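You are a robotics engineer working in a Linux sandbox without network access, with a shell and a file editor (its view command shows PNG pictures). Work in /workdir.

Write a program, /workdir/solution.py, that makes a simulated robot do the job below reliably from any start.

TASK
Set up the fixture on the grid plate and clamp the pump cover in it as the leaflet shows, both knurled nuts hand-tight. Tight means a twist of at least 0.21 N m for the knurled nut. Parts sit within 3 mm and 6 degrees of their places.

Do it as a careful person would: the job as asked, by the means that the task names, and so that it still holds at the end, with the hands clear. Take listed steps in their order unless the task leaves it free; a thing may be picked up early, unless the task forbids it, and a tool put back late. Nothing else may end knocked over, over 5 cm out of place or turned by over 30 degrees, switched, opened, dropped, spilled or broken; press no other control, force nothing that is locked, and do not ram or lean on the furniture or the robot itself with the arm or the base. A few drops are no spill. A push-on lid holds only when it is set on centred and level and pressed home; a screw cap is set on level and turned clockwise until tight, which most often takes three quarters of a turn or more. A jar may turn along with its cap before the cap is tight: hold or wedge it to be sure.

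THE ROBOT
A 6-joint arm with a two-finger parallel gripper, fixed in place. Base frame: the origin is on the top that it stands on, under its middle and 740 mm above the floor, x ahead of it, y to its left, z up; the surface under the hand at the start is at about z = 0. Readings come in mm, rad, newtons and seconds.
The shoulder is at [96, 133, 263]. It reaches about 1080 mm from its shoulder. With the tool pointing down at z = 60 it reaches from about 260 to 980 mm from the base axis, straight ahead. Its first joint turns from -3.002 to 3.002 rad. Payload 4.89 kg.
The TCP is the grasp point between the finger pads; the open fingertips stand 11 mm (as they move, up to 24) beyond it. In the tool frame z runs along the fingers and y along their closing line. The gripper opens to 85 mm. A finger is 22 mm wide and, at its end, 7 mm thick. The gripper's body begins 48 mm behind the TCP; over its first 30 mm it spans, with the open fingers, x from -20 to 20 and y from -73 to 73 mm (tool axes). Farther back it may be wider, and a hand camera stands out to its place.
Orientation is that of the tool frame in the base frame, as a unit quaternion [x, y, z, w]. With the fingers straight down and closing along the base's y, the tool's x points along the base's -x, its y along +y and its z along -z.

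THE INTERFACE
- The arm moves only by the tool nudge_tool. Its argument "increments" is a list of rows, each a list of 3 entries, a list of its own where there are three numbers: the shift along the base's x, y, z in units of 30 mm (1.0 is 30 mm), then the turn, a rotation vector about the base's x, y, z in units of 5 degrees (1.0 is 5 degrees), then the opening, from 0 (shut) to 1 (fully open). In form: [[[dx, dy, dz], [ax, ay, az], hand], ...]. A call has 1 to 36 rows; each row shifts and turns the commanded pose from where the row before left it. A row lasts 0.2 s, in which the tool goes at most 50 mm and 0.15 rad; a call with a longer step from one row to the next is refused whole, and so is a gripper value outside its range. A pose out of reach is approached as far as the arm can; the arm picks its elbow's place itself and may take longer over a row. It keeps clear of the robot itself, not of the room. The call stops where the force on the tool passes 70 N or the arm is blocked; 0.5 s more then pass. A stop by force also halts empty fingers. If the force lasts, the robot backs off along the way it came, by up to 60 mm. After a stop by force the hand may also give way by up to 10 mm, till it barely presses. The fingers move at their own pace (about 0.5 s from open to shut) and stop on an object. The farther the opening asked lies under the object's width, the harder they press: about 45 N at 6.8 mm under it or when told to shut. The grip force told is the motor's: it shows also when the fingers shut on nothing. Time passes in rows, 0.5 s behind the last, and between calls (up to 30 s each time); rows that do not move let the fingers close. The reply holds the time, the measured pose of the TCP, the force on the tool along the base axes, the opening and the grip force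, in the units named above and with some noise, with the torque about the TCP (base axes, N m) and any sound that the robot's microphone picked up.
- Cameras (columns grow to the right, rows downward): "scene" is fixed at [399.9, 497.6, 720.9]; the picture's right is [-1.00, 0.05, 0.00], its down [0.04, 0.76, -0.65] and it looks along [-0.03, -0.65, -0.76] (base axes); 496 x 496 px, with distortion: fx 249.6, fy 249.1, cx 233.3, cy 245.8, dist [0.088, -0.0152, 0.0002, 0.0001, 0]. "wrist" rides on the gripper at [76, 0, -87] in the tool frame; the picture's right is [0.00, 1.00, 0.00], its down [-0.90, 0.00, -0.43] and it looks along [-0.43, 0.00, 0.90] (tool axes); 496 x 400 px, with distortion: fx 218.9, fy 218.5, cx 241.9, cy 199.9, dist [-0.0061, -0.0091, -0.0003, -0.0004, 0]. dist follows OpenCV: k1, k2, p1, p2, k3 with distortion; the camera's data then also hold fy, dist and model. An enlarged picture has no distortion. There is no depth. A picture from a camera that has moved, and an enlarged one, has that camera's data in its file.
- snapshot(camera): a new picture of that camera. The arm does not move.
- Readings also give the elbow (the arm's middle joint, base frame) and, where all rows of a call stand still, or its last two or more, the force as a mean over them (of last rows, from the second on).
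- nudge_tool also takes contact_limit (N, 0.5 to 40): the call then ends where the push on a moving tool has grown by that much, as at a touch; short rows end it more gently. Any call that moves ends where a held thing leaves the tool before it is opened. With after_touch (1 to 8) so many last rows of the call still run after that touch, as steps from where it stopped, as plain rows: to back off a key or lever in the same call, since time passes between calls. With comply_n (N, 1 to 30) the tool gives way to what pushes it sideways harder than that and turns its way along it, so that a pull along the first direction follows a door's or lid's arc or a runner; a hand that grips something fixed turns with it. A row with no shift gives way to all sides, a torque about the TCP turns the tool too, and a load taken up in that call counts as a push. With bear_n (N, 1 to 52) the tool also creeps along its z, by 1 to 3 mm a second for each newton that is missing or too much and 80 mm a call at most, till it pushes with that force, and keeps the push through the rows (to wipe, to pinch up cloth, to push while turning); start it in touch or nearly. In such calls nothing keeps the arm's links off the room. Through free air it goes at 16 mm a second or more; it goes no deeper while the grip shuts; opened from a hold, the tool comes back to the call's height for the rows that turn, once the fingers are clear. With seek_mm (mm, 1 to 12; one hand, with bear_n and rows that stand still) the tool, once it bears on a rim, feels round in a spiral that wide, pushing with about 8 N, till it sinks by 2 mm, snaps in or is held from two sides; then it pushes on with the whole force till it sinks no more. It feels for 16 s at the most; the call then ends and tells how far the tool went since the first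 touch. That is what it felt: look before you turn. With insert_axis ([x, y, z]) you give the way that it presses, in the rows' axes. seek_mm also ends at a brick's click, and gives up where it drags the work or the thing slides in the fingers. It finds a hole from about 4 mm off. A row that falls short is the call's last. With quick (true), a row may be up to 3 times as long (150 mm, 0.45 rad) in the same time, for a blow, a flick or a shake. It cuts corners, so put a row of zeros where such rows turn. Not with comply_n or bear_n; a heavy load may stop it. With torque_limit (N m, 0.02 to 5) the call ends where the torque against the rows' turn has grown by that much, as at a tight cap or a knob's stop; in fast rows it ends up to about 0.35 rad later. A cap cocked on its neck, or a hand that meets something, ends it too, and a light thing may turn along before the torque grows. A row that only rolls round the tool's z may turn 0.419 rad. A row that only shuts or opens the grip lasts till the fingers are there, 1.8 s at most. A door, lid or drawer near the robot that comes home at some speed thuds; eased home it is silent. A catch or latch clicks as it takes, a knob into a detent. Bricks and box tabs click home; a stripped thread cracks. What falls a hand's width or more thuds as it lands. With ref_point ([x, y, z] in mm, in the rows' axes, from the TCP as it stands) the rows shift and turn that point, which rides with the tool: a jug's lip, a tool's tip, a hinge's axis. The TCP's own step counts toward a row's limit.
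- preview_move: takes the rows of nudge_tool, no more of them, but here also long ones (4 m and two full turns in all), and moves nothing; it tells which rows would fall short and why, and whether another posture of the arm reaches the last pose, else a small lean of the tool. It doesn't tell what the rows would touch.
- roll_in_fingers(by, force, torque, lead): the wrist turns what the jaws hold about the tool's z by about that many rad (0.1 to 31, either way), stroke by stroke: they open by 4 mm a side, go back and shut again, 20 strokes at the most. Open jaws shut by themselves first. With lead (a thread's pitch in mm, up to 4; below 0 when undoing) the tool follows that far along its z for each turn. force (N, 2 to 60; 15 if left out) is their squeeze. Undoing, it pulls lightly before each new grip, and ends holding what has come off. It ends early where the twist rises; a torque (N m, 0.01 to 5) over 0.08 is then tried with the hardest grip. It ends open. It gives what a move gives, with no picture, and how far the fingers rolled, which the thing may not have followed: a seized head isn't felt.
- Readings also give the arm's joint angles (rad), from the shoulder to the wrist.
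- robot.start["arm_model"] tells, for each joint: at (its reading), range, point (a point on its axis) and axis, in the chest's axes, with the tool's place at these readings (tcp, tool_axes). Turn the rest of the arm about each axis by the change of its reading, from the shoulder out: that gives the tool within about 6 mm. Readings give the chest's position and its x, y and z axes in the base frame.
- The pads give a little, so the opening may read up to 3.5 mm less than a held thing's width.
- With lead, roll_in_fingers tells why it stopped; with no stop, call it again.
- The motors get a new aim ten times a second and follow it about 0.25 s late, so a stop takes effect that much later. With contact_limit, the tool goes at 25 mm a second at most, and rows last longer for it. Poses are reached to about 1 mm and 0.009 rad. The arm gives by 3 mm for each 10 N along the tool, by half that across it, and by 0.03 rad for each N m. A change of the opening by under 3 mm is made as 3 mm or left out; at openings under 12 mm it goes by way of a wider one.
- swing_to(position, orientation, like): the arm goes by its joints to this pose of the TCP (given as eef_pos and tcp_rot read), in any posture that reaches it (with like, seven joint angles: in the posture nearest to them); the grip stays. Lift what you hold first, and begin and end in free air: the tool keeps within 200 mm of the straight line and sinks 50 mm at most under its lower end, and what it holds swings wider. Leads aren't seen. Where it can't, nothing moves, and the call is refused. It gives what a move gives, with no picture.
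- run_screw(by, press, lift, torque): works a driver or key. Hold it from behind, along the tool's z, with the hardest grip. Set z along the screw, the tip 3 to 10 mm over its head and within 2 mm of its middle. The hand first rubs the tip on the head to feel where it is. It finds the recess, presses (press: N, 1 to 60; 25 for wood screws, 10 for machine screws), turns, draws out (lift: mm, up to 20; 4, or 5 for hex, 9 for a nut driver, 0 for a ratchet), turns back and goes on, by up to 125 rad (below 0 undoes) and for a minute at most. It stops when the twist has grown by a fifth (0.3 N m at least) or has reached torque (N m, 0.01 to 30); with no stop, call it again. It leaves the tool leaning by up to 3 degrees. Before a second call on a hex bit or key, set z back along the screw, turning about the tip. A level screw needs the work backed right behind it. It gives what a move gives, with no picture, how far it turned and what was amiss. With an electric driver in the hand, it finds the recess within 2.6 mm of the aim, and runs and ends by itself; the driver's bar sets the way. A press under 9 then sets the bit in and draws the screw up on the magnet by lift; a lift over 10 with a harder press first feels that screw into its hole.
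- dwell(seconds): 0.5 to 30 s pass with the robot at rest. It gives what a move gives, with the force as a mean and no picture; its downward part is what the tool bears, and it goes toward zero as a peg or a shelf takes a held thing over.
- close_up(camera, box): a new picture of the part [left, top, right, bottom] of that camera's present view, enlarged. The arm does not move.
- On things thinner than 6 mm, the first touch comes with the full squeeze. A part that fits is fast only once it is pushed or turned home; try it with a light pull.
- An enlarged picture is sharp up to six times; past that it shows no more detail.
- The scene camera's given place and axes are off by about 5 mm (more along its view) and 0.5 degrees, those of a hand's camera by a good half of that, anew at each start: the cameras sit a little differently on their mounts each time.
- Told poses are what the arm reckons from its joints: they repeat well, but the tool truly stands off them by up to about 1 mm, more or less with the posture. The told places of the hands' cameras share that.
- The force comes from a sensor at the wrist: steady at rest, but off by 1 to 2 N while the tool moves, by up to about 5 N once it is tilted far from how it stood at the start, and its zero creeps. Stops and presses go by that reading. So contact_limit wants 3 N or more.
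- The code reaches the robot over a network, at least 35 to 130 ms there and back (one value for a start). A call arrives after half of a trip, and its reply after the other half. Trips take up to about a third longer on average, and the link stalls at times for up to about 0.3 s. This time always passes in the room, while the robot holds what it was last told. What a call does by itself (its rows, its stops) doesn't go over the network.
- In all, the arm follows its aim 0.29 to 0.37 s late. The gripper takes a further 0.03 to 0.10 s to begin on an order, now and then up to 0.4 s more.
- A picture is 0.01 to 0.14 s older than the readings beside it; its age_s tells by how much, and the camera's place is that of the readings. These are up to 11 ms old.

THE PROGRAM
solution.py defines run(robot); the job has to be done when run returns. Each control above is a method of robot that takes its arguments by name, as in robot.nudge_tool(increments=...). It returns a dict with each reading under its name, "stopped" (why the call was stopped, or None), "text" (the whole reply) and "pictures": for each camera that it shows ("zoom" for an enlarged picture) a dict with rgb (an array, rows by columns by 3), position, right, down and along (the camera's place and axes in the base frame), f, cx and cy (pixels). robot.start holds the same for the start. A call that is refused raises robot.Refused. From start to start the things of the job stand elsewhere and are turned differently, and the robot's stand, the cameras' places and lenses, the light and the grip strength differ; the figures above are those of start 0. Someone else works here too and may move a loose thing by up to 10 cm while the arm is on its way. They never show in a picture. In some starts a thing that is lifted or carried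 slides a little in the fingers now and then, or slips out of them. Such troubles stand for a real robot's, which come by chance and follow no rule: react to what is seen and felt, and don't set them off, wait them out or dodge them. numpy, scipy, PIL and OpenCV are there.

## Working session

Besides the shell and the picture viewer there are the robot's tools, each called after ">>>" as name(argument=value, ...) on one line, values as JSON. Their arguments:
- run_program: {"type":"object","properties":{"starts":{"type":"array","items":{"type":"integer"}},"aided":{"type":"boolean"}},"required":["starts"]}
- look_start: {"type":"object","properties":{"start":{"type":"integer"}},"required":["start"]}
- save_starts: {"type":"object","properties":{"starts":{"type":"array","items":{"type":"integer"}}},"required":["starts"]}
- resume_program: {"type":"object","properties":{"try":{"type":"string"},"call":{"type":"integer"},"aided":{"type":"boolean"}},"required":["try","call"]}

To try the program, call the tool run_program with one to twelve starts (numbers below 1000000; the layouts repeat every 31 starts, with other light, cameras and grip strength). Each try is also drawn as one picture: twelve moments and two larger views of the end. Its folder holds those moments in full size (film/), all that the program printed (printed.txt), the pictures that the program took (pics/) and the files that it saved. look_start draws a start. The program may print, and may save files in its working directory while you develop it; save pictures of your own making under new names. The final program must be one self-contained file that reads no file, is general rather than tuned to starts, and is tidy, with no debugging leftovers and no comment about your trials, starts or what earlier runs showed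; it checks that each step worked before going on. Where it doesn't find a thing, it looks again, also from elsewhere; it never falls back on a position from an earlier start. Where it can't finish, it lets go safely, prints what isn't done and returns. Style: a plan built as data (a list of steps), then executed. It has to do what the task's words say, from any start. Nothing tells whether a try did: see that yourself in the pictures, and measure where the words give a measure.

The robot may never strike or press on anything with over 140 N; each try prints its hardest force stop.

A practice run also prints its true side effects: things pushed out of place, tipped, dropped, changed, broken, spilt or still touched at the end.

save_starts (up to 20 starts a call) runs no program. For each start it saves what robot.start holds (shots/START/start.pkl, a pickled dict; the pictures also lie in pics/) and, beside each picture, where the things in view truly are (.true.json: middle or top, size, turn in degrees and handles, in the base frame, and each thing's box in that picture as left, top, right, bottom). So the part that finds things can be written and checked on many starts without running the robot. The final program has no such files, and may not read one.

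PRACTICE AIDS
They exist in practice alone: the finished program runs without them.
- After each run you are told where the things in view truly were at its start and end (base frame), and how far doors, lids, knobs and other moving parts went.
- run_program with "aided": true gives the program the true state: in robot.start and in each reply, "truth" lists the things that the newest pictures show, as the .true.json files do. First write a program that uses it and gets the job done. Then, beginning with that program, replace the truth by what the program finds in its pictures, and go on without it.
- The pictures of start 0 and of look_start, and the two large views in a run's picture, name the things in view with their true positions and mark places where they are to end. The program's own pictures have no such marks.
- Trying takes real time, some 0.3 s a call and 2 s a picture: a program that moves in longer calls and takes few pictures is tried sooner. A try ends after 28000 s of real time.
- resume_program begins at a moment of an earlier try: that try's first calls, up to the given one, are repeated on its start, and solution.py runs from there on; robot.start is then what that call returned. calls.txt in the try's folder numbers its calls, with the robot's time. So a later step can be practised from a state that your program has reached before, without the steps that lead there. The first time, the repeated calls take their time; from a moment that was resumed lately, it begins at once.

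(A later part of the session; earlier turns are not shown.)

```bash
cd /workdir && cat src/40_eye.py
```

```text
# ---------------------------------------------------------------- pictures

CLEAR_ROWS = 212  # the hand never shows in the rows of the wrist picture above this one
DIRECTIONS = 12  # that the edges in a picture are sorted into
BLOB_HEIGHT = 14  # over the table, at which a patch of colour is taken to lie

# log(red / green) and log(blue / green), counted from the table's, and how much they vary.
HUES = {"table": (0, 0, 0.045), "grey": (0.14, 0.13, 0.055), "brass": (0.33, -0.42, 0.13),
        "red": (1.0, -0.07, 0.27), "blue": (-0.17, 0.48, 0.13)}


def camera_pose(picture):
    axes = np.transpose([picture[axis] for axis in ("right", "down", "along")])
    return pose(picture["position"], Rotation.from_matrix(axes).as_rotvec())


def disc(radius):
    return cv2.getStructuringElement(cv2.MORPH_ELLIPSE, (2 * int(round(radius)) + 1,) * 2)


class View:
    """An enlarged picture of the wrist camera, with the camera's and the tool's pose."""

    def __init__(self, picture, eye, tool, opening, shrink=1):
        self.picture, self.eye, self.tool, self.opening = picture, eye, tool, opening
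        self.focal = picture["f"] / shrink
        self.centre = np.array([picture["cx"], picture["cy"]]) / shrink - 0.5
        self.rgb = cv2.resize(picture["rgb"].astype(np.float32), None, fx=1 / shrink,
                              fy=1 / shrink, interpolation=cv2.INTER_AREA)
        self.size = np.array(self.rgb.shape[1::-1])
        soft = cv2.GaussianBlur(np.sqrt((self.rgb + 2) / 255), (0, 0), 0.9)
        self.slopes = [cv2.Sobel(soft, -1, *order, scale=1 / 8) for order in ((1, 0), (0, 1))]
        self.grain = 0.002 + 2.5 * np.median(np.linalg.norm(self.slopes[0], axis=-1))
        self._shrunk = {}

    def coarse(self, point, density=1.5):
        """The same view with about so many pixels to a mm at that point."""
        shrink = int(round(self.scale(point) / density))
        if shrink > 1 and shrink not in self._shrunk:
            self._shrunk[shrink] = View(self.picture, self.eye, self.tool, self.opening, shrink)
        return self._shrunk.get(shrink, self)

    @cached_property
    def paints(self):
        """For each colour, where the picture has it."""
        light = np.log(cv2.GaussianBlur(self.rgb, (0, 0), 0.8) + 6) - self.eye.table_light
        hue, level = light[..., ::2] - light[..., 1:2], light.mean(2)
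        nearest = np.argmin([np.linalg.norm(hue - centre, axis=-1) / spread
                             for *centre, spread in HUES.values()], 0)
        paints = {name: nearest == index for index, name in enumerate(HUES)}
        black = paints["table"] & (level < -0.9)
        paints["table"] &= ~black
        paints["grey"] |= black
        paints["pale"] = paints["grey"] & (level > -0.6)
        return {name: mask.astype(np.uint8) for name, mask in paints.items()}

    @cached_property
    def contrasts(self):
        """For each direction, from 0 to 255: where the picture has an edge across it."""
        angles = np.arange(DIRECTIONS, dtype=np.float32) * np.pi / DIRECTIONS
        edges = (self._strength(*self.slopes, n)[1] for n in np.c_[np.cos(angles), np.sin(angles)])
        return [cv2.convertScaleAbs(cv2.GaussianBlur(e, (0, 0), 0.8), alpha=255) for e in edges]

    @property
    def camera(self):
        return self.tool @ self.eye.mount @ self.eye.correction

    def project(self, points):
        local = carry(inverse(self.camera), points)
        return local[..., :2] / np.maximum(local[..., 2:], 1) * self.focal + self.centre

    def ground(self, pixels, z):
        """Where the rays through these pixels meet the level z."""
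        flat = (np.asarray(pixels, float) - self.centre) / self.focal
        rays = np.concatenate([flat, np.ones_like(flat[..., :1])], -1) @ self.camera[:3, :3].T
        origin = self.camera[:3, 3]
        return origin + rays * (z - origin[2]) / np.minimum(rays[..., 2:], -1e-3)

    def scale(self, point):
        """Pixels to a mm at that point."""
        return self.focal / carry(inverse(self.camera), point)[2]

    @staticmethod
    def sample(image, pixels):
        pixels = pixels.astype(np.float32)
        return cv2.remap(image, pixels[..., 0], pixels[..., 1], cv2.INTER_LINEAR,
                         borderMode=cv2.BORDER_REPLICATE)

    def shows(self, points, margin=2):
        """Which points lie in the picture and not behind the hand."""
        points = np.asarray(points, float)
        pixels = self.project(points)
        inside = ((pixels > margin) & (pixels < self.size - 1 - margin)).all(-1)
        local = inverse(self.tool)
        origin = carry(local, self.camera[:3, 3])
        rays = (carry(local, points) - origin)[..., None, :] + 1e-9
        boxes = hand_boxes(self.opening + 2)[:4]
        boxes = np.concatenate([boxes, boxes * (1, -1, 1)])
        a, b = (boxes[:, 0] - origin) / rays, (boxes[:, 1] - origin) / rays
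        enter, leave = np.minimum(a, b).max(-1), np.maximum(a, b).min(-1)
        return inside & ~((enter < leave) & (enter < 1) & (leave > 0)).any(-1)

    def outline(self, shape, at):
        """The shape's edges that this view shows, in the shape's frame."""
        edges = shape.edges(carry(inverse(at), self.camera[:3, 3]))
        return edges[self.shows(carry(at, edges[:, 0]))]

    def trace(self, edges, at):
        """The edges' pixels, and their normals in the picture."""
        pixels = self.project(carry(at, edges[:, 0]))
        along = unit(self.project(carry(at, edges[:, 0] + 0.1 * edges[:, 1])) - pixels)
        return pixels, along @ [[0, 1], [-1, 0]]

    def _strength(self, dx, dy, normal):
        """From 0 to 1: how clearly these slopes are those of an edge with that normal."""
        nx, ny = normal[..., :1], normal[..., 1:]
        slope = np.maximum(np.linalg.norm(dx * nx + dy * ny, axis=-1)
                           - np.linalg.norm(dy * nx - dx * ny, axis=-1), 0)
        return slope, slope ** 2 / (slope ** 2 + self.grain ** 2)

    def snap(self, pixels, normals, reach):
        """The picture's edges near the pixels: how far along the normals, and how clear."""
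        steps = np.linspace(-2.5, 2.5, 21) * reach
        probes = pixels[:, None] + steps[:, None] * normals[:, None]
        slope, clear = self._strength(*(self.sample(s, probes) for s in self.slopes),
                                      normals[:, None])
        near = np.exp(-0.5 * (steps / reach) ** 2)
        weight = (slope * clear) ** 1.5 * near + 1e-9
        return weight @ steps / weight.sum(1), (clear * near).max(1)

    def match(self, edges, at, shifts, paint=None, core=()):
        """For each shift of the pose: the share of the edges that fit, less where the
        points of the core don't have that paint."""
        pixels, normals = self.trace(edges, at)
        middle = carry(at, edges[:, 0].mean(0))
        offsets = self.project(middle + shifts) - self.project(middle)
        low = offsets.min(0)
        size = np.ceil(offsets.max(0) - low).astype(int) + 2

        def mean(images, pixels):
            total = sum(cv2.getRectSubPix(image, size.tolist(), centre.tolist(), None, cv2.CV_32F)
                        for image, centre in zip(images, pixels + low + (size - 1) / 2))
            return map_coordinates(total, (offsets - low).T[::-1], order=1) / len(pixels)

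        sectors = np.round(np.arctan2(normals[:, 1], normals[:, 0]) / np.pi * DIRECTIONS)
        share = mean([self.contrasts[int(sector) % DIRECTIONS] for sector in sectors], pixels) / 255
        if len(core):
            share *= np.minimum(mean([self.paints[paint]] * len(core), self.project(core)) / 0.6, 1)
        return share

    def scores(self, kind, at, shifts):
        """How well a part fits at each shift of its pose, and how many of its edges show."""
        edges, core = self.outline(kind.shape, at), carry(at, kind.shape.core)
        if len(edges) < 12:
            return np.zeros(len(shifts)), 1e-9
        edges, shown = edges[::1 + len(edges) // 120], len(edges)
        return self.match(edges, at, shifts, kind.colour, core[self.shows(core)]), shown

    def agreement(self, kind, at):
        """From 0 to 1: how well a part at that pose explains the picture."""
        edges, core = self.outline(kind.shape, at), carry(at, kind.shape.core)
        core = core[self.shows(core)]
        if len(edges) < 12 or not len(core):
            return 0.0
        painted = self.sample(self.coarse(core[0]).paints[kind.colour],
                              self.coarse(core[0]).project(core)[None]).mean()
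        return self.snap(*self.trace(edges, at), 1.0)[1].mean() * min(painted / 0.6, 1)

    def detail(self, points):
        """How much fine print there is on a face, given as a plan of its points."""
        face = self.sample(np.log(self.rgb.mean(2) + 8), self.project(points))
        fine, broad = (cv2.GaussianBlur(face, (0, 0), sigma) for sigma in (1.5, 6))
        return np.median(np.abs(fine - broad))

    def blobs(self, kind, level, known):
        """Places at that level where there is a patch of the part's colour and about its
        size, outside the known clouds of points."""
        mask = self.paints[kind.colour].copy()
        scale = self.scale(self.ground(self.size / 2, level))
        for cloud in known:
            cloud = cloud[carry(inverse(self.camera), cloud)[:, 2] > 20]
            if not len(cloud):
                continue
            pixels = np.clip(self.project(cloud), -5000, 5000).astype(np.int32)
            cv2.fillConvexPoly(mask, cv2.convexHull(pixels), 0)
        length, width = np.ptp(kind.shape.cloud, axis=0).max(), np.ptp(kind.shape.cloud[:, 1])
        outlines = cv2.findContours(mask, cv2.RETR_LIST, cv2.CHAIN_APPROX_SIMPLE)[0]
        for outline in outlines:
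            if cv2.contourArea(outline) < (0.6 * width * scale) ** 2:
                cv2.fillPoly(mask, [outline], 1)
        solid = cv2.distanceTransform(mask, cv2.DIST_L2, 3) / scale
        spots = []
        for least in (0.12 * width, 0.3 * width):
            *_, stats, centres = cv2.connectedComponentsWithStats((solid > least).astype(np.uint8))
            areas = stats[1:, cv2.CC_STAT_AREA] / scale ** 2
            spots += [self.ground(centre, level) for area, centre in zip(areas, centres[1:])
                      if (0.4 * width - 2 * least) * width < area < 2 * length * width]
        return [spot for spot in spots if self.shows(spot)]


def refine(views, shape, at, spread, axes=np.eye(3)):
    """Fit a shape's pose to the edges in the views.

    spread: how far it may be off along and about the axes (columns), in mm and rad.
    """
    start, centre = at, carry(at, shape.middle)
    spread, change = np.array(spread, float), np.zeros(6)

    def moved(change):
        step = change * spread
        return shifted(turned(start, axes @ step[3:], centre), axes @ step[:3])

    for reach in (3, 2, 2, 1.5, 1.2, 1.2):
        rows = [np.zeros((0, 8))]
        for view in views:
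            edges = view.outline(shape, at)
            if len(edges) >= 12:
                pixels, normals = view.trace(edges, at)
                slopes = [((view.project(carry(moved(change + 0.01 * d), edges[:, 0])) - pixels)
                           * normals).sum(1) / 0.01 for d in np.eye(6)]
                rows.append(np.transpose([*view.snap(pixels, normals, reach), *slopes]))
        rows = np.concatenate(rows)
        offsets, clear, slopes, step = rows[:, 0], rows[:, 1], rows[:, 2:], np.zeros(6)
        for _ in range(3):
            misfit = (offsets - slopes @ step) / (0.6 * reach)
            weight = (clear / reach) ** 2 / (1 + misfit ** 2)
            step = np.linalg.solve(slopes.T * weight @ slopes + np.eye(6),
                                   slopes.T * weight @ offsets - change)
        change += step
        at = moved(change)
    return at


def seek(views, kind, guesses, shifts, spread, axes=np.eye(3), density=3.0):
    """The pose, near a guess moved by one of the shifts, at which a part fits the views best.

    Gives its agreement and the pose.
    """
    coarse, rough, fitted = [view.coarse(guesses[0][:3, 3], density) for view in views], [], []
    for at in guesses:
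        scores, weights = zip(*(view.scores(kind, at, shifts) for view in coarse))
        total = np.average(scores, 0, weights) - 0.0005 * np.linalg.norm(shifts, axis=1)
        for _ in range(1 + (len(guesses) < 4)):
            rough.append((total.max(), shifted(at, shifts[total.argmax()])))
            total[np.linalg.norm(shifts - shifts[total.argmax()], axis=1) < 2] = 0
    rough.sort(key=first, reverse=True)
    for score, at in rough[:3]:
        if score > max(0.15, 0.8 * rough[0][0]):
            for stage in (coarse, views) if density < 2 else (views,):
                at = refine(stage, kind.shape, at, spread, axes)
            fitted.append((np.mean([view.agreement(kind, at) for view in views]), at))
    return max(fitted, key=first, default=(0.0, guesses[0]))


class Eye:
    """The wrist camera."""

    def __init__(self, arm):
        self.arm = arm
        picture = arm.robot.start["pictures"]["wrist"]
        self.mount = inverse(arm.at) @ camera_pose(picture)
        self.correction = np.eye(4)
        self.table_light = None
        self.focal, self.centre = picture["f"], np.array([picture["cx"], picture["cy"]])
        self.size = np.array(picture["rgb"].shape[1::-1], float)

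    def shoot(self, low, high):
        """A view of that part of the picture, placed where the arm reckons its tool to be."""
        box = np.r_[np.maximum(low, 0), np.minimum(high, self.size)]
        reply = self.arm.ask("close_up", camera="wrist", box=box.round().astype(int).tolist())
        picture = reply["pictures"]["zoom"]
        tool = pose(self.arm.at[:3, 3], rotvec(camera_pose(picture) @ inverse(self.mount)))
        view = View(picture, self, tool, self.arm.opening)
        if DEBUG: keep_view(view, reply)
        return view

    def look(self, points, margin):
        """A picture of the points and so many mm round them."""
        local = carry(inverse(self.arm.at @ self.mount @ self.correction), np.atleast_2d(points))
        depth = np.maximum(local[:, 2:], 30)
        pixels, pad = local[:, :2] / depth * self.focal + self.centre, margin * self.focal / depth
        low = np.clip((pixels - pad).min(0), 0, self.size - 1)
        high = np.clip((pixels + pad).max(0), 0, self.size - 1)
        half = self.size / 2 * np.clip(((high - low) / self.size).max(), 1 / 6, 1)
        middle = np.clip((low + high) / 2, half, self.size - half)
        return self.shoot(middle - half, middle + half)

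    def take_table_colour(self, view, plate):
        """Colours are judged against that of the table round the plate."""
        around = lattice(within(200, 5), within(110, 5), [-PLATE_THICK])
        around = carry(plate, around[(np.abs(around[:, :2]) > (170, 85)).any(1)])
        colours = view.sample(view.rgb, view.project(around[view.shows(around)])[None])[0]
        self.table_light = np.median(np.log(colours + 6), 0)

    def stand(self, point, yaw, distance, slant=0.0, lean=0.0):
        """The tool's pose that has point at that distance, slant off the fingers' direction."""
        tool = hand_pose((0, 0, 0), yaw, lean)
        ray = tool[:3, :3] @ (-np.sin(slant), 0, np.cos(slant))
        return shifted(tool, point - distance * ray - carry(tool, self.mount[:3, 3]))

    def calibrate(self, views, plate, top):
        """Correct the camera's mount by views of the plate, whose top is at z = top.

        Gives the plate's pose and the share of the holes' rims that fits.
        """
        def place(x):
            self.correction = pose(x[:3], x[3:6] / 300)
            return upright((x[6], x[7], top), x[8] / 100)

        x = np.r_[np.zeros(6), plate[:2, 3], 100 * yaw_of(plate)]
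        for reach in (0, 3, 2, 1.5, 1.2, 1.2, 1.2):
            plate, seen = place(x), []
            for view in views:
                rims = GRID_RIMS[view.shows(carry(plate, GRID_RIMS[:, 0]))]
                pixels, normals = view.trace(rims, plate)
                if reach:
                    offsets, clear = view.snap(pixels, normals, reach)
                else:
                    shifts = lattice(within(14, 0.5), within(14, 0.5), [0])
                    shift = shifts[view.match(rims, plate, shifts).argmax()]
                    moved = view.project(carry(plate, rims[:, 0]) + shift) - pixels
                    offsets, clear = (moved * normals).sum(1), np.ones(len(rims))
                seen.append((view, rims[:, 0], pixels, normals, offsets, clear))

            def misfit(x):
                plate = place(x)
                errors = [x[:6] / 3]
                for view, points, pixels, normals, offsets, clear in seen:
                    moved = view.project(carry(plate, points)) - pixels
                    errors.append(clear * ((moved * normals).sum(1) - offsets))
                return np.concatenate(errors)

            x = least_squares(misfit, x, loss="soft_l1", f_scale=0.5 * reach or 3, max_nfev=8).x
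        return place(x), np.concatenate([entry[-1] for entry in seen]).mean()


def best_stamp(layers, step, turn):
    """The cell and the yaw at which points, laid on plans with x down the rows, score most.

    layers: pairs of a plan and its points. The score is the product of the layers' means.
    """
    margin = int(max(np.linalg.norm(points, axis=1).max() for _, points in layers) / step) + 2
    padded = [np.pad(plan.astype(np.float32), margin) for plan, _ in layers]
    (rows, columns), best = layers[0][0].shape, ((0, 0), 0.0, 0.0)
    for yaw in np.arange(0, turn, 1.5 * DEG):
        total = 1.0
        for plan, (_, points) in zip(padded, layers):
            cells = np.round(carry(upright((0, 0, 0), yaw), points) / step).astype(int) + margin
            total = total * sum(plan[i:i + rows, j:j + columns] for i, j, _ in cells) / len(cells)
        if total.max() > best[2]:
            best = (np.unravel_index(total.argmax(), total.shape), yaw, total.max())
    return best


def find_grid(view, z, step=2.0):
    """The pose at which the plate's holes fit the picture best, and the share that is there."""
    corners = view.ground([(0, 0), (view.size[0], 0), view.size, (0, view.size[1])], z)[:, :2]
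    below = view.camera[:2, 3]
    low, high = np.maximum(corners.min(0), below - 550), np.minimum(corners.max(0), below + 550)
    x, y = np.meshgrid(*(np.arange(a, b, step) for a, b in zip(low, high)), indexing="ij")
    pixels = view.project(np.dstack([x, y, np.full_like(x, z)]))
    light = np.log(view.sample(view.rgb.mean(2), pixels) + 8)
    around = cv2.morphologyEx(light, cv2.MORPH_CLOSE, np.ones((int(18 / step),) * 2))
    dark = np.minimum(cv2.GaussianBlur(around - light, (0, 0), 1.0) / 0.5, 1)
    dark *= ((pixels > 0) & (pixels < view.size)).all(-1)
    spots = np.maximum(dark - 2 * cv2.blur(dark, (int(40 / step),) * 2) + 0.2, 0) * (dark > 0.3)
    cell, yaw, share = best_stamp([(spots, GRID)], step, np.pi)
    return upright((x[cell], y[cell], z), yaw), share


class Ground:
    """A plan of the table round the plate, made from views."""

    STEP = 4
    BLOCK_HEIGHT = 25

    def __init__(self, views, plate):
        steps = within(680, self.STEP)
        cells = plate[:3, 3] + lattice(steps, steps, [-PLATE_THICK])
        self.cells = cells.reshape(len(steps), len(steps), 3)
        self.on_plate = PLATE.contains(carry(inverse(plate), self.cells + UP), -8)
        self.bare = self._painted(views, 0, "table")
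        self.pale = self._painted(views, 0, "pale")
        self.patches = {colour: self.cells[self._painted(views, BLOB_HEIGHT, colour)]
                        for colour in HUES if colour != "table"}
        self.solid = (self._painted(views, 0, "grey", "brass") & ~self.bare
                      & ~self._painted(views, self.BLOCK_HEIGHT, "table"))

    def _painted(self, views, height, *paints):
        """The cells that, at that height, have one of these paints in some view."""
        painted = np.zeros(self.cells.shape[:2], bool)
        for view in views:
            pixels = view.project(self.cells + height * UP)
            hit = view.sample(sum(view.paints[paint] for paint in paints), pixels) > 0.5
            hit &= ((pixels > 0) & (pixels < view.size)).all(-1)
            painted[hit] |= view.shows(self.cells[hit] + height * UP)
        return painted

    def is_new(self, spot, colour):
        """Whether there was nothing of that colour at the spot when the plan was made."""
        return apart(self.patches[colour], spot).min(initial=np.inf) > 6

    def leaflet(self):
        """The leaflet's pose and how well it fits: a straight edge between paper and table."""
        half = LEAFLET_WIDTH / 2
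        before = lattice(within(half, 20), [-5], [0])
        beside = lattice([-half - 20, -half - 6, half + 6, half + 20], [-5, 8], [0])
        behind = lattice(np.linspace(5 - half, half - 5, 16), [5, 50], [0])
        cell, yaw, share = best_stamp([(self.bare, np.r_[before, beside]),
                                       (self.pale & ~self.bare & ~self.on_plate, behind)],
                                      self.STEP, 2 * np.pi)
        return upright(self.cells[cell], yaw), share

    def blocks(self, things):
        """Points on the tops of broad things other than these, such as the rack."""
        solid = (self.solid & ~self.on_plate & (self._room(things) > 5)).astype(np.uint8)
        broad = cv2.dilate(cv2.erode(solid, disc(22 / self.STEP)), disc(32 / self.STEP))
        return self.cells[(solid & broad) > 0] + self.BLOCK_HEIGHT * UP

    def _room(self, things):
        """How far each cell is from the nearest of the things."""
        clouds = np.concatenate([thing.cloud[::3, :2] for thing in things] + [[(1e6, 1e6)]])
        return KDTree(clouds).query(self.cells[..., :2], distance_upper_bound=200)[0]

    def clearings(self, things, base, near):
        """Places with bare table round them; the roomy, handy and near ones come first."""
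        room = self.STEP * cv2.distanceTransform(self.bare.astype(np.uint8), cv2.DIST_L2, 3)
        room = np.minimum(room, self._room(things))
        merit = (np.minimum(room, 100) - 0.08 * apart(self.cells, near)
                 - 0.3 * np.maximum(np.abs(apart(self.cells, base) - 520) - 100, 0))
        merit[room < 45] = -np.inf
        while merit.max() > -np.inf:
            spot = self.cells[np.unravel_index(merit.argmax(), merit.shape)]
            merit[apart(self.cells, spot) < 120] = -np.inf
            yield spot
```

```bash
cd /workdir && cat src/30_arm.py src/45_cell.py src/48_room.py
```

```text
# ---------------------------------------------------------------- the arm

FULL_OPENING = 85.0


def fingertip(opening):
    """How far the fingertips stand beyond the TCP: they move on an arc."""
    return np.sqrt(57.15 ** 2 - (opening / 2 - 4.9) ** 2) - 32.6


def hand_boxes(opening):
    """Boxes (low, high) in the tool's frame round the +y half of the hand, fingers first."""
    tip, y = fingertip(opening), opening / 2
    return np.array([[(-11, y, tip - 6), (11, y + 9, tip)],
                     [(-11, y, tip - 38), (11, y + 17, tip - 6)],
                     [(-20, y, tip - 72), (20, y + 32, tip - 38)],
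                     [(-20, 0, -100), (20, 70, -45)],
                     [(-45, 0, -200), (45, 45, -70)],
                     [(40, 0, -122), (100, 18, -80)],
                     [(-66, 0, -122), (-38, 22, -72)]])


def hand_corners(opening):
    """The corners of the hand's boxes, those of the fingertips first."""
    return np.concatenate([lattice(*box.T) * (1, side, 1)
                           for box in hand_boxes(opening) for side in (1, -1)])


def box_gap(points, boxes):
    """The least distance of the points from the boxes and their mirror images in y."""
    folded = np.c_[points[:, 0], np.abs(points[:, 1]), points[:, 2]][:, None]
    out = np.maximum(boxes[:, 0] - folded, folded - boxes[:, 1])
    gaps = np.linalg.norm(np.maximum(out, 0), axis=-1) + np.minimum(out.max(-1), 0)
    return gaps.min(initial=np.inf)


def rod_gap(points, start, end, radius):
    """The least distance of the points from a rod with round ends."""
    way = end - start
    along = np.clip((points - start) @ way / (way @ way), 0, 1)
    distances = np.linalg.norm(points - start - np.outer(along, way), axis=1)
    return distances.min(initial=np.inf) - radius


# pan and roll: the first and the last joint; rods: (start, end, radius) round the links.
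Posture = namedtuple("Posture", "pan roll rods")


class Arm:
    """The robot's controls, and the geometry of its links."""

    def __init__(self, robot):
        self.robot, self.state = robot, robot.start
        self.grip = self.state["opening"]
        model = robot.start["arm_model"]
        axes = np.array(robot.start["chest axes"])
        points = np.array(model["point"]) @ axes + robot.start["chest position"]
        tcp = np.array(model["tcp"]) @ axes + robot.start["chest position"]
        directions = np.array(model["axis"]) @ axes
        self.base = points[0]
        self.offsets = (points[[3, 5]] - self.base) @ directions[1]
        self.upper = np.linalg.norm(np.cross(points[3] - points[1], directions[1]))
        self.fore = np.linalg.norm(points[4] - points[3])
        self.reach = (tcp - points[5]) @ directions[6]
        self.wrist = abs((tcp - points[5]) @ directions[5])
        self.roll_limit = model["range"][6][1] - 0.05

    def ask(self, control, **arguments):
        try:
            return getattr(self.robot, control)(**arguments)
        except self.robot.Refused as refusal:
            raise Trouble(f"the robot refused: {refusal}") from refusal

    def call(self, control, **arguments):
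        """Use a control that moves the arm, and keep the readings that it gives."""
        self.state = self.ask(control, **arguments)
        if DEBUG:
            s = self.state
            log('     ', control.replace('nudge_tool', '>'), {k: v for k, v in arguments.items() if k != 'increments'} or '', s['time'], s['eef_pos'], s['contact_force'], s['opening'], (s['stopped'] or '').split(';')[0], [l for l in s['text'].split('\n') if not l.startswith(('time','eef','tcp','contact_f','ft_t','opening','finger_f','joint','elbow','chest','stopped'))] or '')
        return self.state

    @property
    def at(self):
        return pose(self.state["eef_pos"], Rotation.from_quat(self.state["tcp_rot"]).as_rotvec())

    @property
    def opening(self):
        return self.state["opening"]

    def posture(self, tool):
        """How the arm stands with the tool at that pose, or None if it can't."""
        knuckle = tool[:3, 3] - self.reach * tool[:3, 2]
        x, y, _ = knuckle - self.base
        if np.hypot(x, y) < self.offsets[1] + 60:
            return None
        pan = np.arctan2(y, x) - np.arcsin(self.offsets[1] / np.hypot(x, y))
        left = np.array([-np.sin(pan), np.cos(pan), 0])
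        ahead = unit(np.cross(tool[:3, 2], left))
        wrist = knuckle - self.wrist * ahead
        fore_end = wrist - (self.offsets[1] - self.offsets[0]) * left
        shoulder = self.base + self.offsets[0] * left
        span = np.linalg.norm(fore_end - shoulder)
        if not 170 < span < self.upper + self.fore - 8:
            return None
        along = (span ** 2 + self.upper ** 2 - self.fore ** 2) / (2 * span)
        way = (fore_end - shoulder) / span
        elbow = shoulder + along * way + np.sqrt(self.upper ** 2 - along ** 2) * np.cross(way, left)
        roll = np.arctan2(ahead @ tool[:3, 1], -ahead @ tool[:3, 0])
        rods = [(elbow, fore_end, 44), (fore_end - 22 * left, wrist, 46),
                (wrist - 20 * ahead, knuckle, 46),
                (knuckle - 20 * tool[:3, 2], knuckle + 100 * tool[:3, 2], 46)]
        return Posture(pan, roll, rods) if abs(roll) < self.roll_limit else None

    def has_play(self, tool):
        """Whether the arm can also back off and rise from that pose, and miss it a little."""
        outward = 7 * unit((tool[:3, 3] - self.base) * (1, 1, 0))
        around = [shifted(tool @ pose((0, 0, -back), side * 0.08 * UP), side * outward)
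                  for back in (0, 50) for side in (1, -1)]
        return all(self.posture(other) for other in [tool, shifted(tool, 90 * UP), *around])

    def path(self, goal, start=None, stride=40.0):
        """Poses on the straight way to goal, turning the way round that the wrist allows."""
        start = self.at if start is None else start
        leans = [swing(-UP, tool[:3, 2]) for tool in (start, goal)]
        yaws = [yaw_of(pose(turn=-lean) @ tool) + np.pi
                for lean, tool in zip(leans, (start, goal))]
        turn, before, after = wrap(yaws[1] - yaws[0]), self.posture(start), self.posture(goal)
        if after is None:
            raise Trouble("a pose is out of the arm's reach")
        if before is not None:
            allowed = wrap(after.pan - before.pan) - (after.roll - before.roll)
            turn = allowed + wrap(turn - allowed)
        way = goal[:3, 3] - start[:3, 3]
        angle = np.hypot(turn, np.linalg.norm(leans[1] - leans[0]))
        count = int(np.ceil(max(np.linalg.norm(way) / stride, angle / 0.13, 1)))
        return [pose(start[:3, 3] + t * way, leans[0] + t * (leans[1] - leans[0]))
                @ hand_pose((0, 0, 0), yaws[0] + t * turn) for t in np.linspace(0, 1, count + 1)]

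    def _row(self, start, end, count=1):
        """A row that goes one of count equal steps from one pose to another."""
        shift, turn = end[:3, 3] - start[:3, 3], rotvec(end @ inverse(start))
        return [(shift / count / 30).tolist(), (turn / count / (5 * DEG)).tolist(),
                float(np.clip(self.grip / FULL_OPENING, 0, 1))]

    def allows(self, poses):
        """Whether the arm can go through the poses without meeting the robot or its cameras."""
        poses = poses[::1 + len(poses) // 35] + poses[-1:]
        rows = [self._row(a, b) for a, b in zip([self.at] + poses, poses)]
        return "fall short" not in self.ask("preview_move", increments=rows)["text"]

    def follow(self, poses, opening=None, **guard):
        """Go through the poses, a row for each. Tells whether it got there without a touch."""
        self.grip = self.grip if opening is None else opening
        rows = []
        for a, b in zip([self.at] + poses, poses):
            count = 1 + int(max(np.linalg.norm((b - a)[:3, 3]) / 48,
                                np.linalg.norm(rotvec(b @ inverse(a))) / 0.145))
            rows += count * [self._row(a, b, count)]
        for start in range(0, len(rows), 36):
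            self.call("nudge_tool", increments=rows[start:start + 36], **guard)
            stopped = self.state["stopped"]
            if stopped and not (guard and "as was asked" in stopped):
                raise Trouble(stopped)
            if stopped:
                return False
        if np.linalg.norm(self.at[:3, 3] - poses[-1][:3, 3]) > 8:
            raise Trouble("the arm fell short of its goal")
        return True

    def go(self, goal, opening=None, stride=40.0, **guard):
        """Go straight to goal. Tells whether it got there without a touch."""
        return self.follow(self.path(goal, stride=stride)[1:], opening, **guard)

    def aim(self, goal, tolerance):
        """A short, careful move, repeated while the joints' play leaves it off its goal."""
        for _ in range(3):
            off = np.linalg.norm((goal - self.at)[:3, 3] * (1, 1, 0.5))
            askew = np.linalg.norm(rotvec(inverse(goal) @ self.at))
            if max(off, 60 * askew) < tolerance or not self.go(goal, stride=5, contact_limit=8):
                break

    def still(self, rows=1, opening=None, **guard):
        """Rows that stand still, to work the fingers or to press."""
        self.grip = self.grip if opening is None else opening
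        return self.call("nudge_tool", increments=[self._row(self.at, self.at)] * rows, **guard)


# ---------------------------------------------------------------- what stands where

def attitudes(kind, tilt):
    """The turns, a step apart, that a part can have at that tilt in degrees."""
    if not kind.repeat:
        return [tipped((0, 0, 0), yaw, tilt * DEG) for yaw in (ROUND if tilt % 180 else [0])]
    sides = np.linspace(0, 2 * np.pi, max(round(20 * np.sin(tilt * DEG)), 1), endpoint=False)
    return [tipped((0, 0, 0), yaw + side, tilt * DEG) @ upright((0, 0, 0), -side)
            for yaw in np.arange(0, kind.repeat, (10 if tilt else 5) * DEG) for side in sides]


class Cell:
    """What is known of the workplace."""

    def __init__(self, plate):
        self.plate = plate
        self.ground = None
        self.leaflet = np.zeros((0, 3))
        self.furniture = np.zeros((0, 3))
        self.things = []

    @property
    def table(self):
        return self.plate[2, 3] - PLATE_THICK

    def plate_clouds(self):
        clouds = [PLATE.cloud, PLATE_TABS.cloud] + [STUD.cloud + stud for stud in STUDS]
        return [carry(self.plate, cloud) for cloud in clouds]

    def obstacles(self, but=None):
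        """Points on all that stands on the table, the leaflet apart."""
        return np.concatenate([self.furniture, *self.plate_clouds()]
                              + [thing.cloud for thing in self.things if thing is not but])

    def furnish(self):
        """Take in the rack, and the pegs under the washers with their strip."""
        pegs = [np.r_[thing.at[:2, 3], self.table] for thing in self.things
                if thing.at[2, 3] > self.table + PEG_SHOULDER / 2]
        clouds = [self.ground.blocks(self.things)] + [PEG.cloud + peg for peg in pegs]
        if len(pegs) == 2:
            strip = upright(np.mean(pegs, 0), np.arctan2(*(pegs[1] - pegs[0])[1::-1]))
            clouds.append(carry(strip, STRIP.cloud))
        self.furniture = np.concatenate(clouds)

    def missing(self):
        return Counter(step.kind for step in PLAN) - Counter(thing.name for thing in self.things)

    def blobs(self, views, name):
        """Places where the views show an unexplained patch like such a part."""
        kind, spots = KINDS[name], []
        known = [self.leaflet] + [t.cloud for t in self.things if t.kind.colour == kind.colour]
        known += self.plate_clouds() if kind.colour == "grey" else []
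        for view in views:
            for spot in view.blobs(kind, self.table + BLOB_HEIGHT, known):
                if all(apart(spot, other) > 14 for other in spots):
                    spots.append(spot)
        return spots

    def examine(self, views, name, spot, tilts=None, polish=False):
        """The agreement and the pose of such a part near the spot.

        tilts: those to start from, in degrees; with none, it is taken to stand as laid out.
        """
        kind, fallen, reach = KINDS[name], bool(tilts), 20
        views = [view for view in views
                 if view.shows(spot + lattice([-12, 12], [-12, 12], [0, 20])).mean() > 0.7]
        views = sorted(views, key=lambda view: apart(view.camera[:3, 3], spot))[:3]
        if not views:
            return 0.0, upright(spot)
        rise = PEG_SHOULDER if name == "thick washer" else 0
        if fallen:
            obstacles = self.obstacles()
            below = obstacles[apart(obstacles, spot) < reach + np.ptp(kind.shape.cloud[:, 0]) / 2]
            rise = max(rise, below[:, 2].max(initial=0) - self.table)
        guesses = []
        for level in np.arange(0, rise + 1, 25) + min(rise / 2, 12):
            guesses += [kind.shape.resting(turn, np.r_[spot[:2], self.table + level])
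                        for tilt in tilts or [0] for turn in attitudes(kind, tilt)]
        shifts = lattice(within(reach), within(reach), within(min(rise / 2, 12), 1.75))
        sway = 0.2 if fallen else 0.004
        spread = (2, 2, 2 if rise or fallen else 0.3, sway, sway, 0.1)
        score, at = seek(views, kind, guesses, shifts, spread, density=1.5)
        if polish and score > 0.35:
            guesses = [turned(at, turn * UP, carry(at, kind.shape.middle))
                       for turn in within(8, 4) * DEG]
            shifts = lattice(within(3, 0.5), within(3, 0.5), within(3))
            score, at = max((score, at), seek(views, kind, guesses, shifts, spread), key=first)
        return score, self.settled(kind, at)

    def settled(self, kind, at):
        """The pose, put exactly on the table, a peg or the plate if it nearly lies so."""
        if not kind.repeat:
            at = tipped(at[:3, 3], np.arctan2(at[1, 2], at[0, 2]), tilt_of(at))
        tilt = min(np.radians(kind.rests), key=lambda rest: abs(rest - tilt_of(at)))
        middle = carry(at, kind.shape.middle)
        righted = turned(at, unit(np.cross(UP, at[:3, 2])) * (tilt - tilt_of(at)), middle)
        for level in (0, PEG_SHOULDER, PLATE_THICK):
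            flat = kind.shape.resting(righted, np.r_[middle[:2], self.table + level])
            if (abs(tilt - tilt_of(at)) < 7 * DEG
                    and abs(carry(flat, kind.shape.middle)[2] - middle[2]) < 2.5):
                return flat
        return at

    def is_free(self, thing, slack=2.5):
        """Whether the thing would stand clear of the table, the plate and the other parts."""
        core = carry(thing.at, thing.shape.core)
        if (thing.cloud[:, 2].min() < self.table - slack
                or PLATE.contains(carry(inverse(self.plate), core + slack * UP)).mean() > 0.3):
            return False
        others = [(other.shape, other.at) for other in self.things if other is not thing]
        others += [(PLATE_TABS, self.plate)] + [(STUD, self.plate @ pose(stud)) for stud in STUDS]
        for shape, at in others:
            inside = shape.contains(carry(inverse(at), core))
            around = thing.shape.contains(carry(inverse(thing.at) @ at, shape.core))
            if max(inside.mean(), around.mean()) > 0.1:
                return False
        return True


# ---------------------------------------------------------------- holds and ways

MOST_LEAN = 56 * DEG
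RAKE = 28  # how far a part is drawn at a time

# Where a part is to go: into its seat, or else down on the table at that tilt.
Goal = namedtuple("Goal", "place yaws tilt is_seat")
# hold: the tool's pose in the part's frame; the fingers close from opening to width.
Grasp = namedtuple("Grasp", "thing hold opening width goal")


def bite(shape, grip, turn, floors):
    """The hold with that turn that takes most of the part between the fingers, and how much.

    floors: the planes (normal, level) of the part's frame that the fingertips stay above.
    """
    axes, offsets = turn[:3, :3], lattice(within(12), [0], within(12, 0.4))
    tips = grip.contact.mean(0) + offsets @ axes.T
    allowed = np.all([tips @ normal - np.abs(normal @ axes) @ (11, grip.width / 2 + 12, 0) > level
                      for normal, level in floors], 0)
    wider = shape.cloud[np.abs((shape.cloud - tips[0]) @ axes[:, 1]) > grip.width / 2 + 0.7]
    local = (wider - tips[:, None]) @ axes
    allowed &= ~((np.abs(local[..., 0]) < 12.5) & (local[..., 2] < 1.5)).any(1)
    local = (grip.contact - tips[:, None]) @ axes
    depth = np.minimum(-local[..., 2] / 6, (10 - np.abs(local[..., 0])) / 2)
    length = 0.5 * np.clip(depth, 0, 1).sum(1) * allowed
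    best = np.argmax(np.minimum(length, 22) - 0.1 * np.abs(offsets[:, 0]) - 0.05 * offsets[:, 2]
                     - 9 * ~allowed)
    return pose(tips[best]) @ turn @ pose(-fingertip(grip.width) * UP), length[best]


def floor_of(kind, up):
    """The plane on which a part lies when that direction of its frame points up."""
    return (UP, kind.floor) if up[2] > 0.99 else (up, (kind.shape.cloud @ up).min() + 1.5)


def laid(hold, tilt):
    """The turn that gives a part that tilt, rolled so that the hand is as upright as can be."""
    x, y, _ = hold[:3, 2] + 0.01 * hold[:3, 0]
    return tipped((0, 0, 0), 0, tilt) @ upright((0, 0, 0), -np.arctan2(y, x) * bool(tilt))


def shortfall(kind, hold, width):
    """How far the fingertips reach under the part's floor."""
    return kind.floor - carry(hold, hand_corners(width)[:16])[:, 2].min()


def comfort(gap):
    """What a gap round the hand is worth: the first mm count most."""
    return 5 * np.sqrt(min(gap, 10)) if gap > 0 else -np.inf


class Room:
    """The room that the arm has among the things, one of them left out."""

    def __init__(self, arm, cell, but=None):
        self.arm, self.cell = arm, cell
        self.points = cell.obstacles(but)
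        self.tree = KDTree(self.points[:, :2])

    def gap(self, tool, opening, load=None, under=1.0):
        """The least gap round the arm and its load, not counting what is that far under them."""
        posture = self.arm.posture(tool)
        if posture is None:
            return -np.inf
        heights = carry(tool, hand_corners(opening))[:, 2] - self.cell.table
        solids, lowest = [(tool, hand_boxes(opening))], heights.min()
        if load:
            solids.append((tool @ load.held, load.shape.box))
            underside = carry(tool @ load.held, load.shape.cloud)[:, 2].min()
            lowest = min(lowest, underside - self.cell.table)
        near = self.points[self.tree.query_ball_point(tool[:2, 3], 190)]
        near = near[near[:, 2] > self.cell.table + lowest - under]
        leaflet = self.cell.leaflet
        gaps = [heights[48:].min() - 6, lowest if lowest < under - 1 else np.inf]
        for at, boxes in solids:
            gaps += [box_gap(carry(inverse(at), near), boxes),
                     box_gap(carry(inverse(at), leaflet), boxes) - 10]
        for start, end, radius in posture.rods:
            low = min(start[2], end[2]) - radius - self.cell.table
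            gaps += [low - 15, rod_gap(leaflet, start, end, radius) - 10]
            if low < 100:
                gaps.append(rod_gap(self.points, start, end, radius) - 10)
        return min(gaps)

    def way(self, start, goal, opening, load):
        """Poses from above start to above goal, as low as a safe gap allows; none if it can't.

        The empty hand keeps above the height of the parts; a load is carried low and slowly.
        """
        if self.arm.posture(goal) is None:
            return []
        stride, margin, least = (20, 12, 0) if load else (40, 14, 105)
        poses, lifts = self.arm.path(goal, start, stride), []
        for tool in poses:
            low = max(self.cell.table + least - tool[2, 3], 0)
            lifts.append(next((lift for lift in np.arange(low, 300, 6) if self.gap(
                shifted(tool, lift * UP), opening, load, margin + 1) > margin), None))
            if lifts[-1] is None:
                return []
        steps = np.abs(np.subtract.outer(*2 * [np.arange(len(poses))]))
        lifts = (np.array(lifts) - 0.7 * stride * np.maximum(steps - 1, 0)).max(1)
        return [shifted(tool, lift * UP) for tool, lift in zip(poses, lifts)]

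    def placing(self, kind, hold, width, goal, near):
        """The merit of the best pose at the goal for a part held so, and that pose.

        near: a pose of the tool from which the wrist should not have to turn far.
        """
        roll, options, best = self.arm.posture(near), [], (-np.inf, None)
        above = goal.is_seat * max(shortfall(kind, hold, width), 0) * UP
        for yaw in goal.yaws:
            at = upright(goal.place, yaw) @ laid(hold, goal.tilt)
            at = at if goal.is_seat else kind.shape.resting(at, goal.place)
            tool = shifted(at @ hold, above)
            posture = self.arm.posture(tool)
            if posture and -tool[2, 2] > np.cos(MOST_LEAN + 10 * DEG):
                cost = (0.3 * abs(posture.roll - (roll.roll if roll else 0))
                        + 3 * max(abs(posture.roll) - 2, 0))
                options.append((cost, at, tool))
        for cost, at, tool in sorted(options, key=first):
            if comfort(10) - cost > best[0] and self.arm.has_play(tool):
                best = max(best, (comfort(self.gap(tool, width + 8)) - cost, at), key=first)
        return best

    def grasp(self, thing, grips, goal, allowed=None, straight=False):
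        """The best grasp that takes the thing to the goal, if there is one.

        allowed: a further test of the tool's pose and opening; straight: along the part's axis.
        """
        kind, up = thing.kind, thing.at[2, :3]
        options, best = [], (-np.inf, None)
        for rank, grip in enumerate(grips):
            for turn in grip.turns:
                if -up @ turn[:3, 2] > np.cos(MOST_LEAN) and not (straight and turn[2, 2] > -0.999):
                    up_at_goal = laid(turn, goal.tilt)[2, :3]
                    leans = np.arccos(np.clip(-turn[:3, 2] @ np.c_[up, up_at_goal], -1, 1))
                    if leans.max() < MOST_LEAN:
                        options.append(((14 * leans + 8 * leans ** 2).sum() + rank, grip, turn,
                                        up_at_goal))
        for cost, grip, turn, up_at_goal in sorted(options, key=first):
            if 2 * comfort(10) + min(0.35 * len(grip.contact), 8) - cost < best[0] + 1:
                continue
            floors = [floor_of(kind, up), floor_of(kind, up_at_goal)]
            if goal.is_seat and up[2] < 0.7:
                floors[1] = (UP, kind.floor - 6)
            hold, length = bite(kind.shape, grip, turn, floors)
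            tool = thing.at @ hold
            if length < 1.5 or straight and apart(hold[:3, 3], UP) > 1:
                continue
            if not self.arm.has_play(tool):
                continue
            gap = self.gap(tool, grip.width + 6)
            merit = comfort(gap) + min(length, 8) - cost
            if merit + comfort(10) > best[0]:
                merit += self.placing(kind, hold, grip.width, goal, tool)[0]
                merit -= 0.4 * abs(self.arm.posture(tool).roll)
                opening = grip.width + np.clip(gap + 4, 6, 14)
                if merit > best[0] and (not allowed or allowed(tool, opening)):
                    best = (merit, Grasp(thing, hold, opening, grip.width, goal))
        return best[1]

    def stopovers(self, thing, goals, seat, allowed):
        """The goals, with only those yaws from which a lying thing could go on to its seat."""
        for goal in goals:
            poses = [thing.shape.resting(tipped((0, 0, 0), yaw, goal.tilt), goal.place)
                     for yaw in goal.yaws]
            onward = [bool(self.grasp(Thing(thing.name, at), thing.kind.grips, seat, allowed))
                      for at in poses]
            if any(onward):
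                yield goal._replace(yaws=goal.yaws[onward])

    def raking(self, thing):
        """The tool's pose with shut fingers on the thing, and the shift that frees that best."""
        cloud, best = thing.cloud, (-np.inf, None, None)
        top = cloud[cloud[:, 2] > cloud[:, 2].max() - 1.5].mean(0)
        walls = np.r_[self.points, self.cell.leaflet]
        walls = KDTree(walls[walls[:, 2] > cloud[:, 2].min() + 3, :2])
        for heading in ROUND:
            way = carry(upright((0, 0, 0), heading), (RAKE, 0, 0))
            freed = sum(np.sqrt(np.minimum(walls.query((cloud + share * way)[:, :2])[0], 40)).mean()
                        for share in (0.3, 1))
            for yaw in ROUND:
                tool = hand_pose(top + 0.2 * way + fingertip(0) * UP, yaw)
                if 10 * freed + comfort(10) > best[0] and self.arm.has_play(tool):
                    gap = min(self.gap(tool, 0), self.gap(shifted(tool, way), 0))
                    best = max(best, (10 * freed + comfort(gap), tool, way), key=first)
        return best[1:]
```

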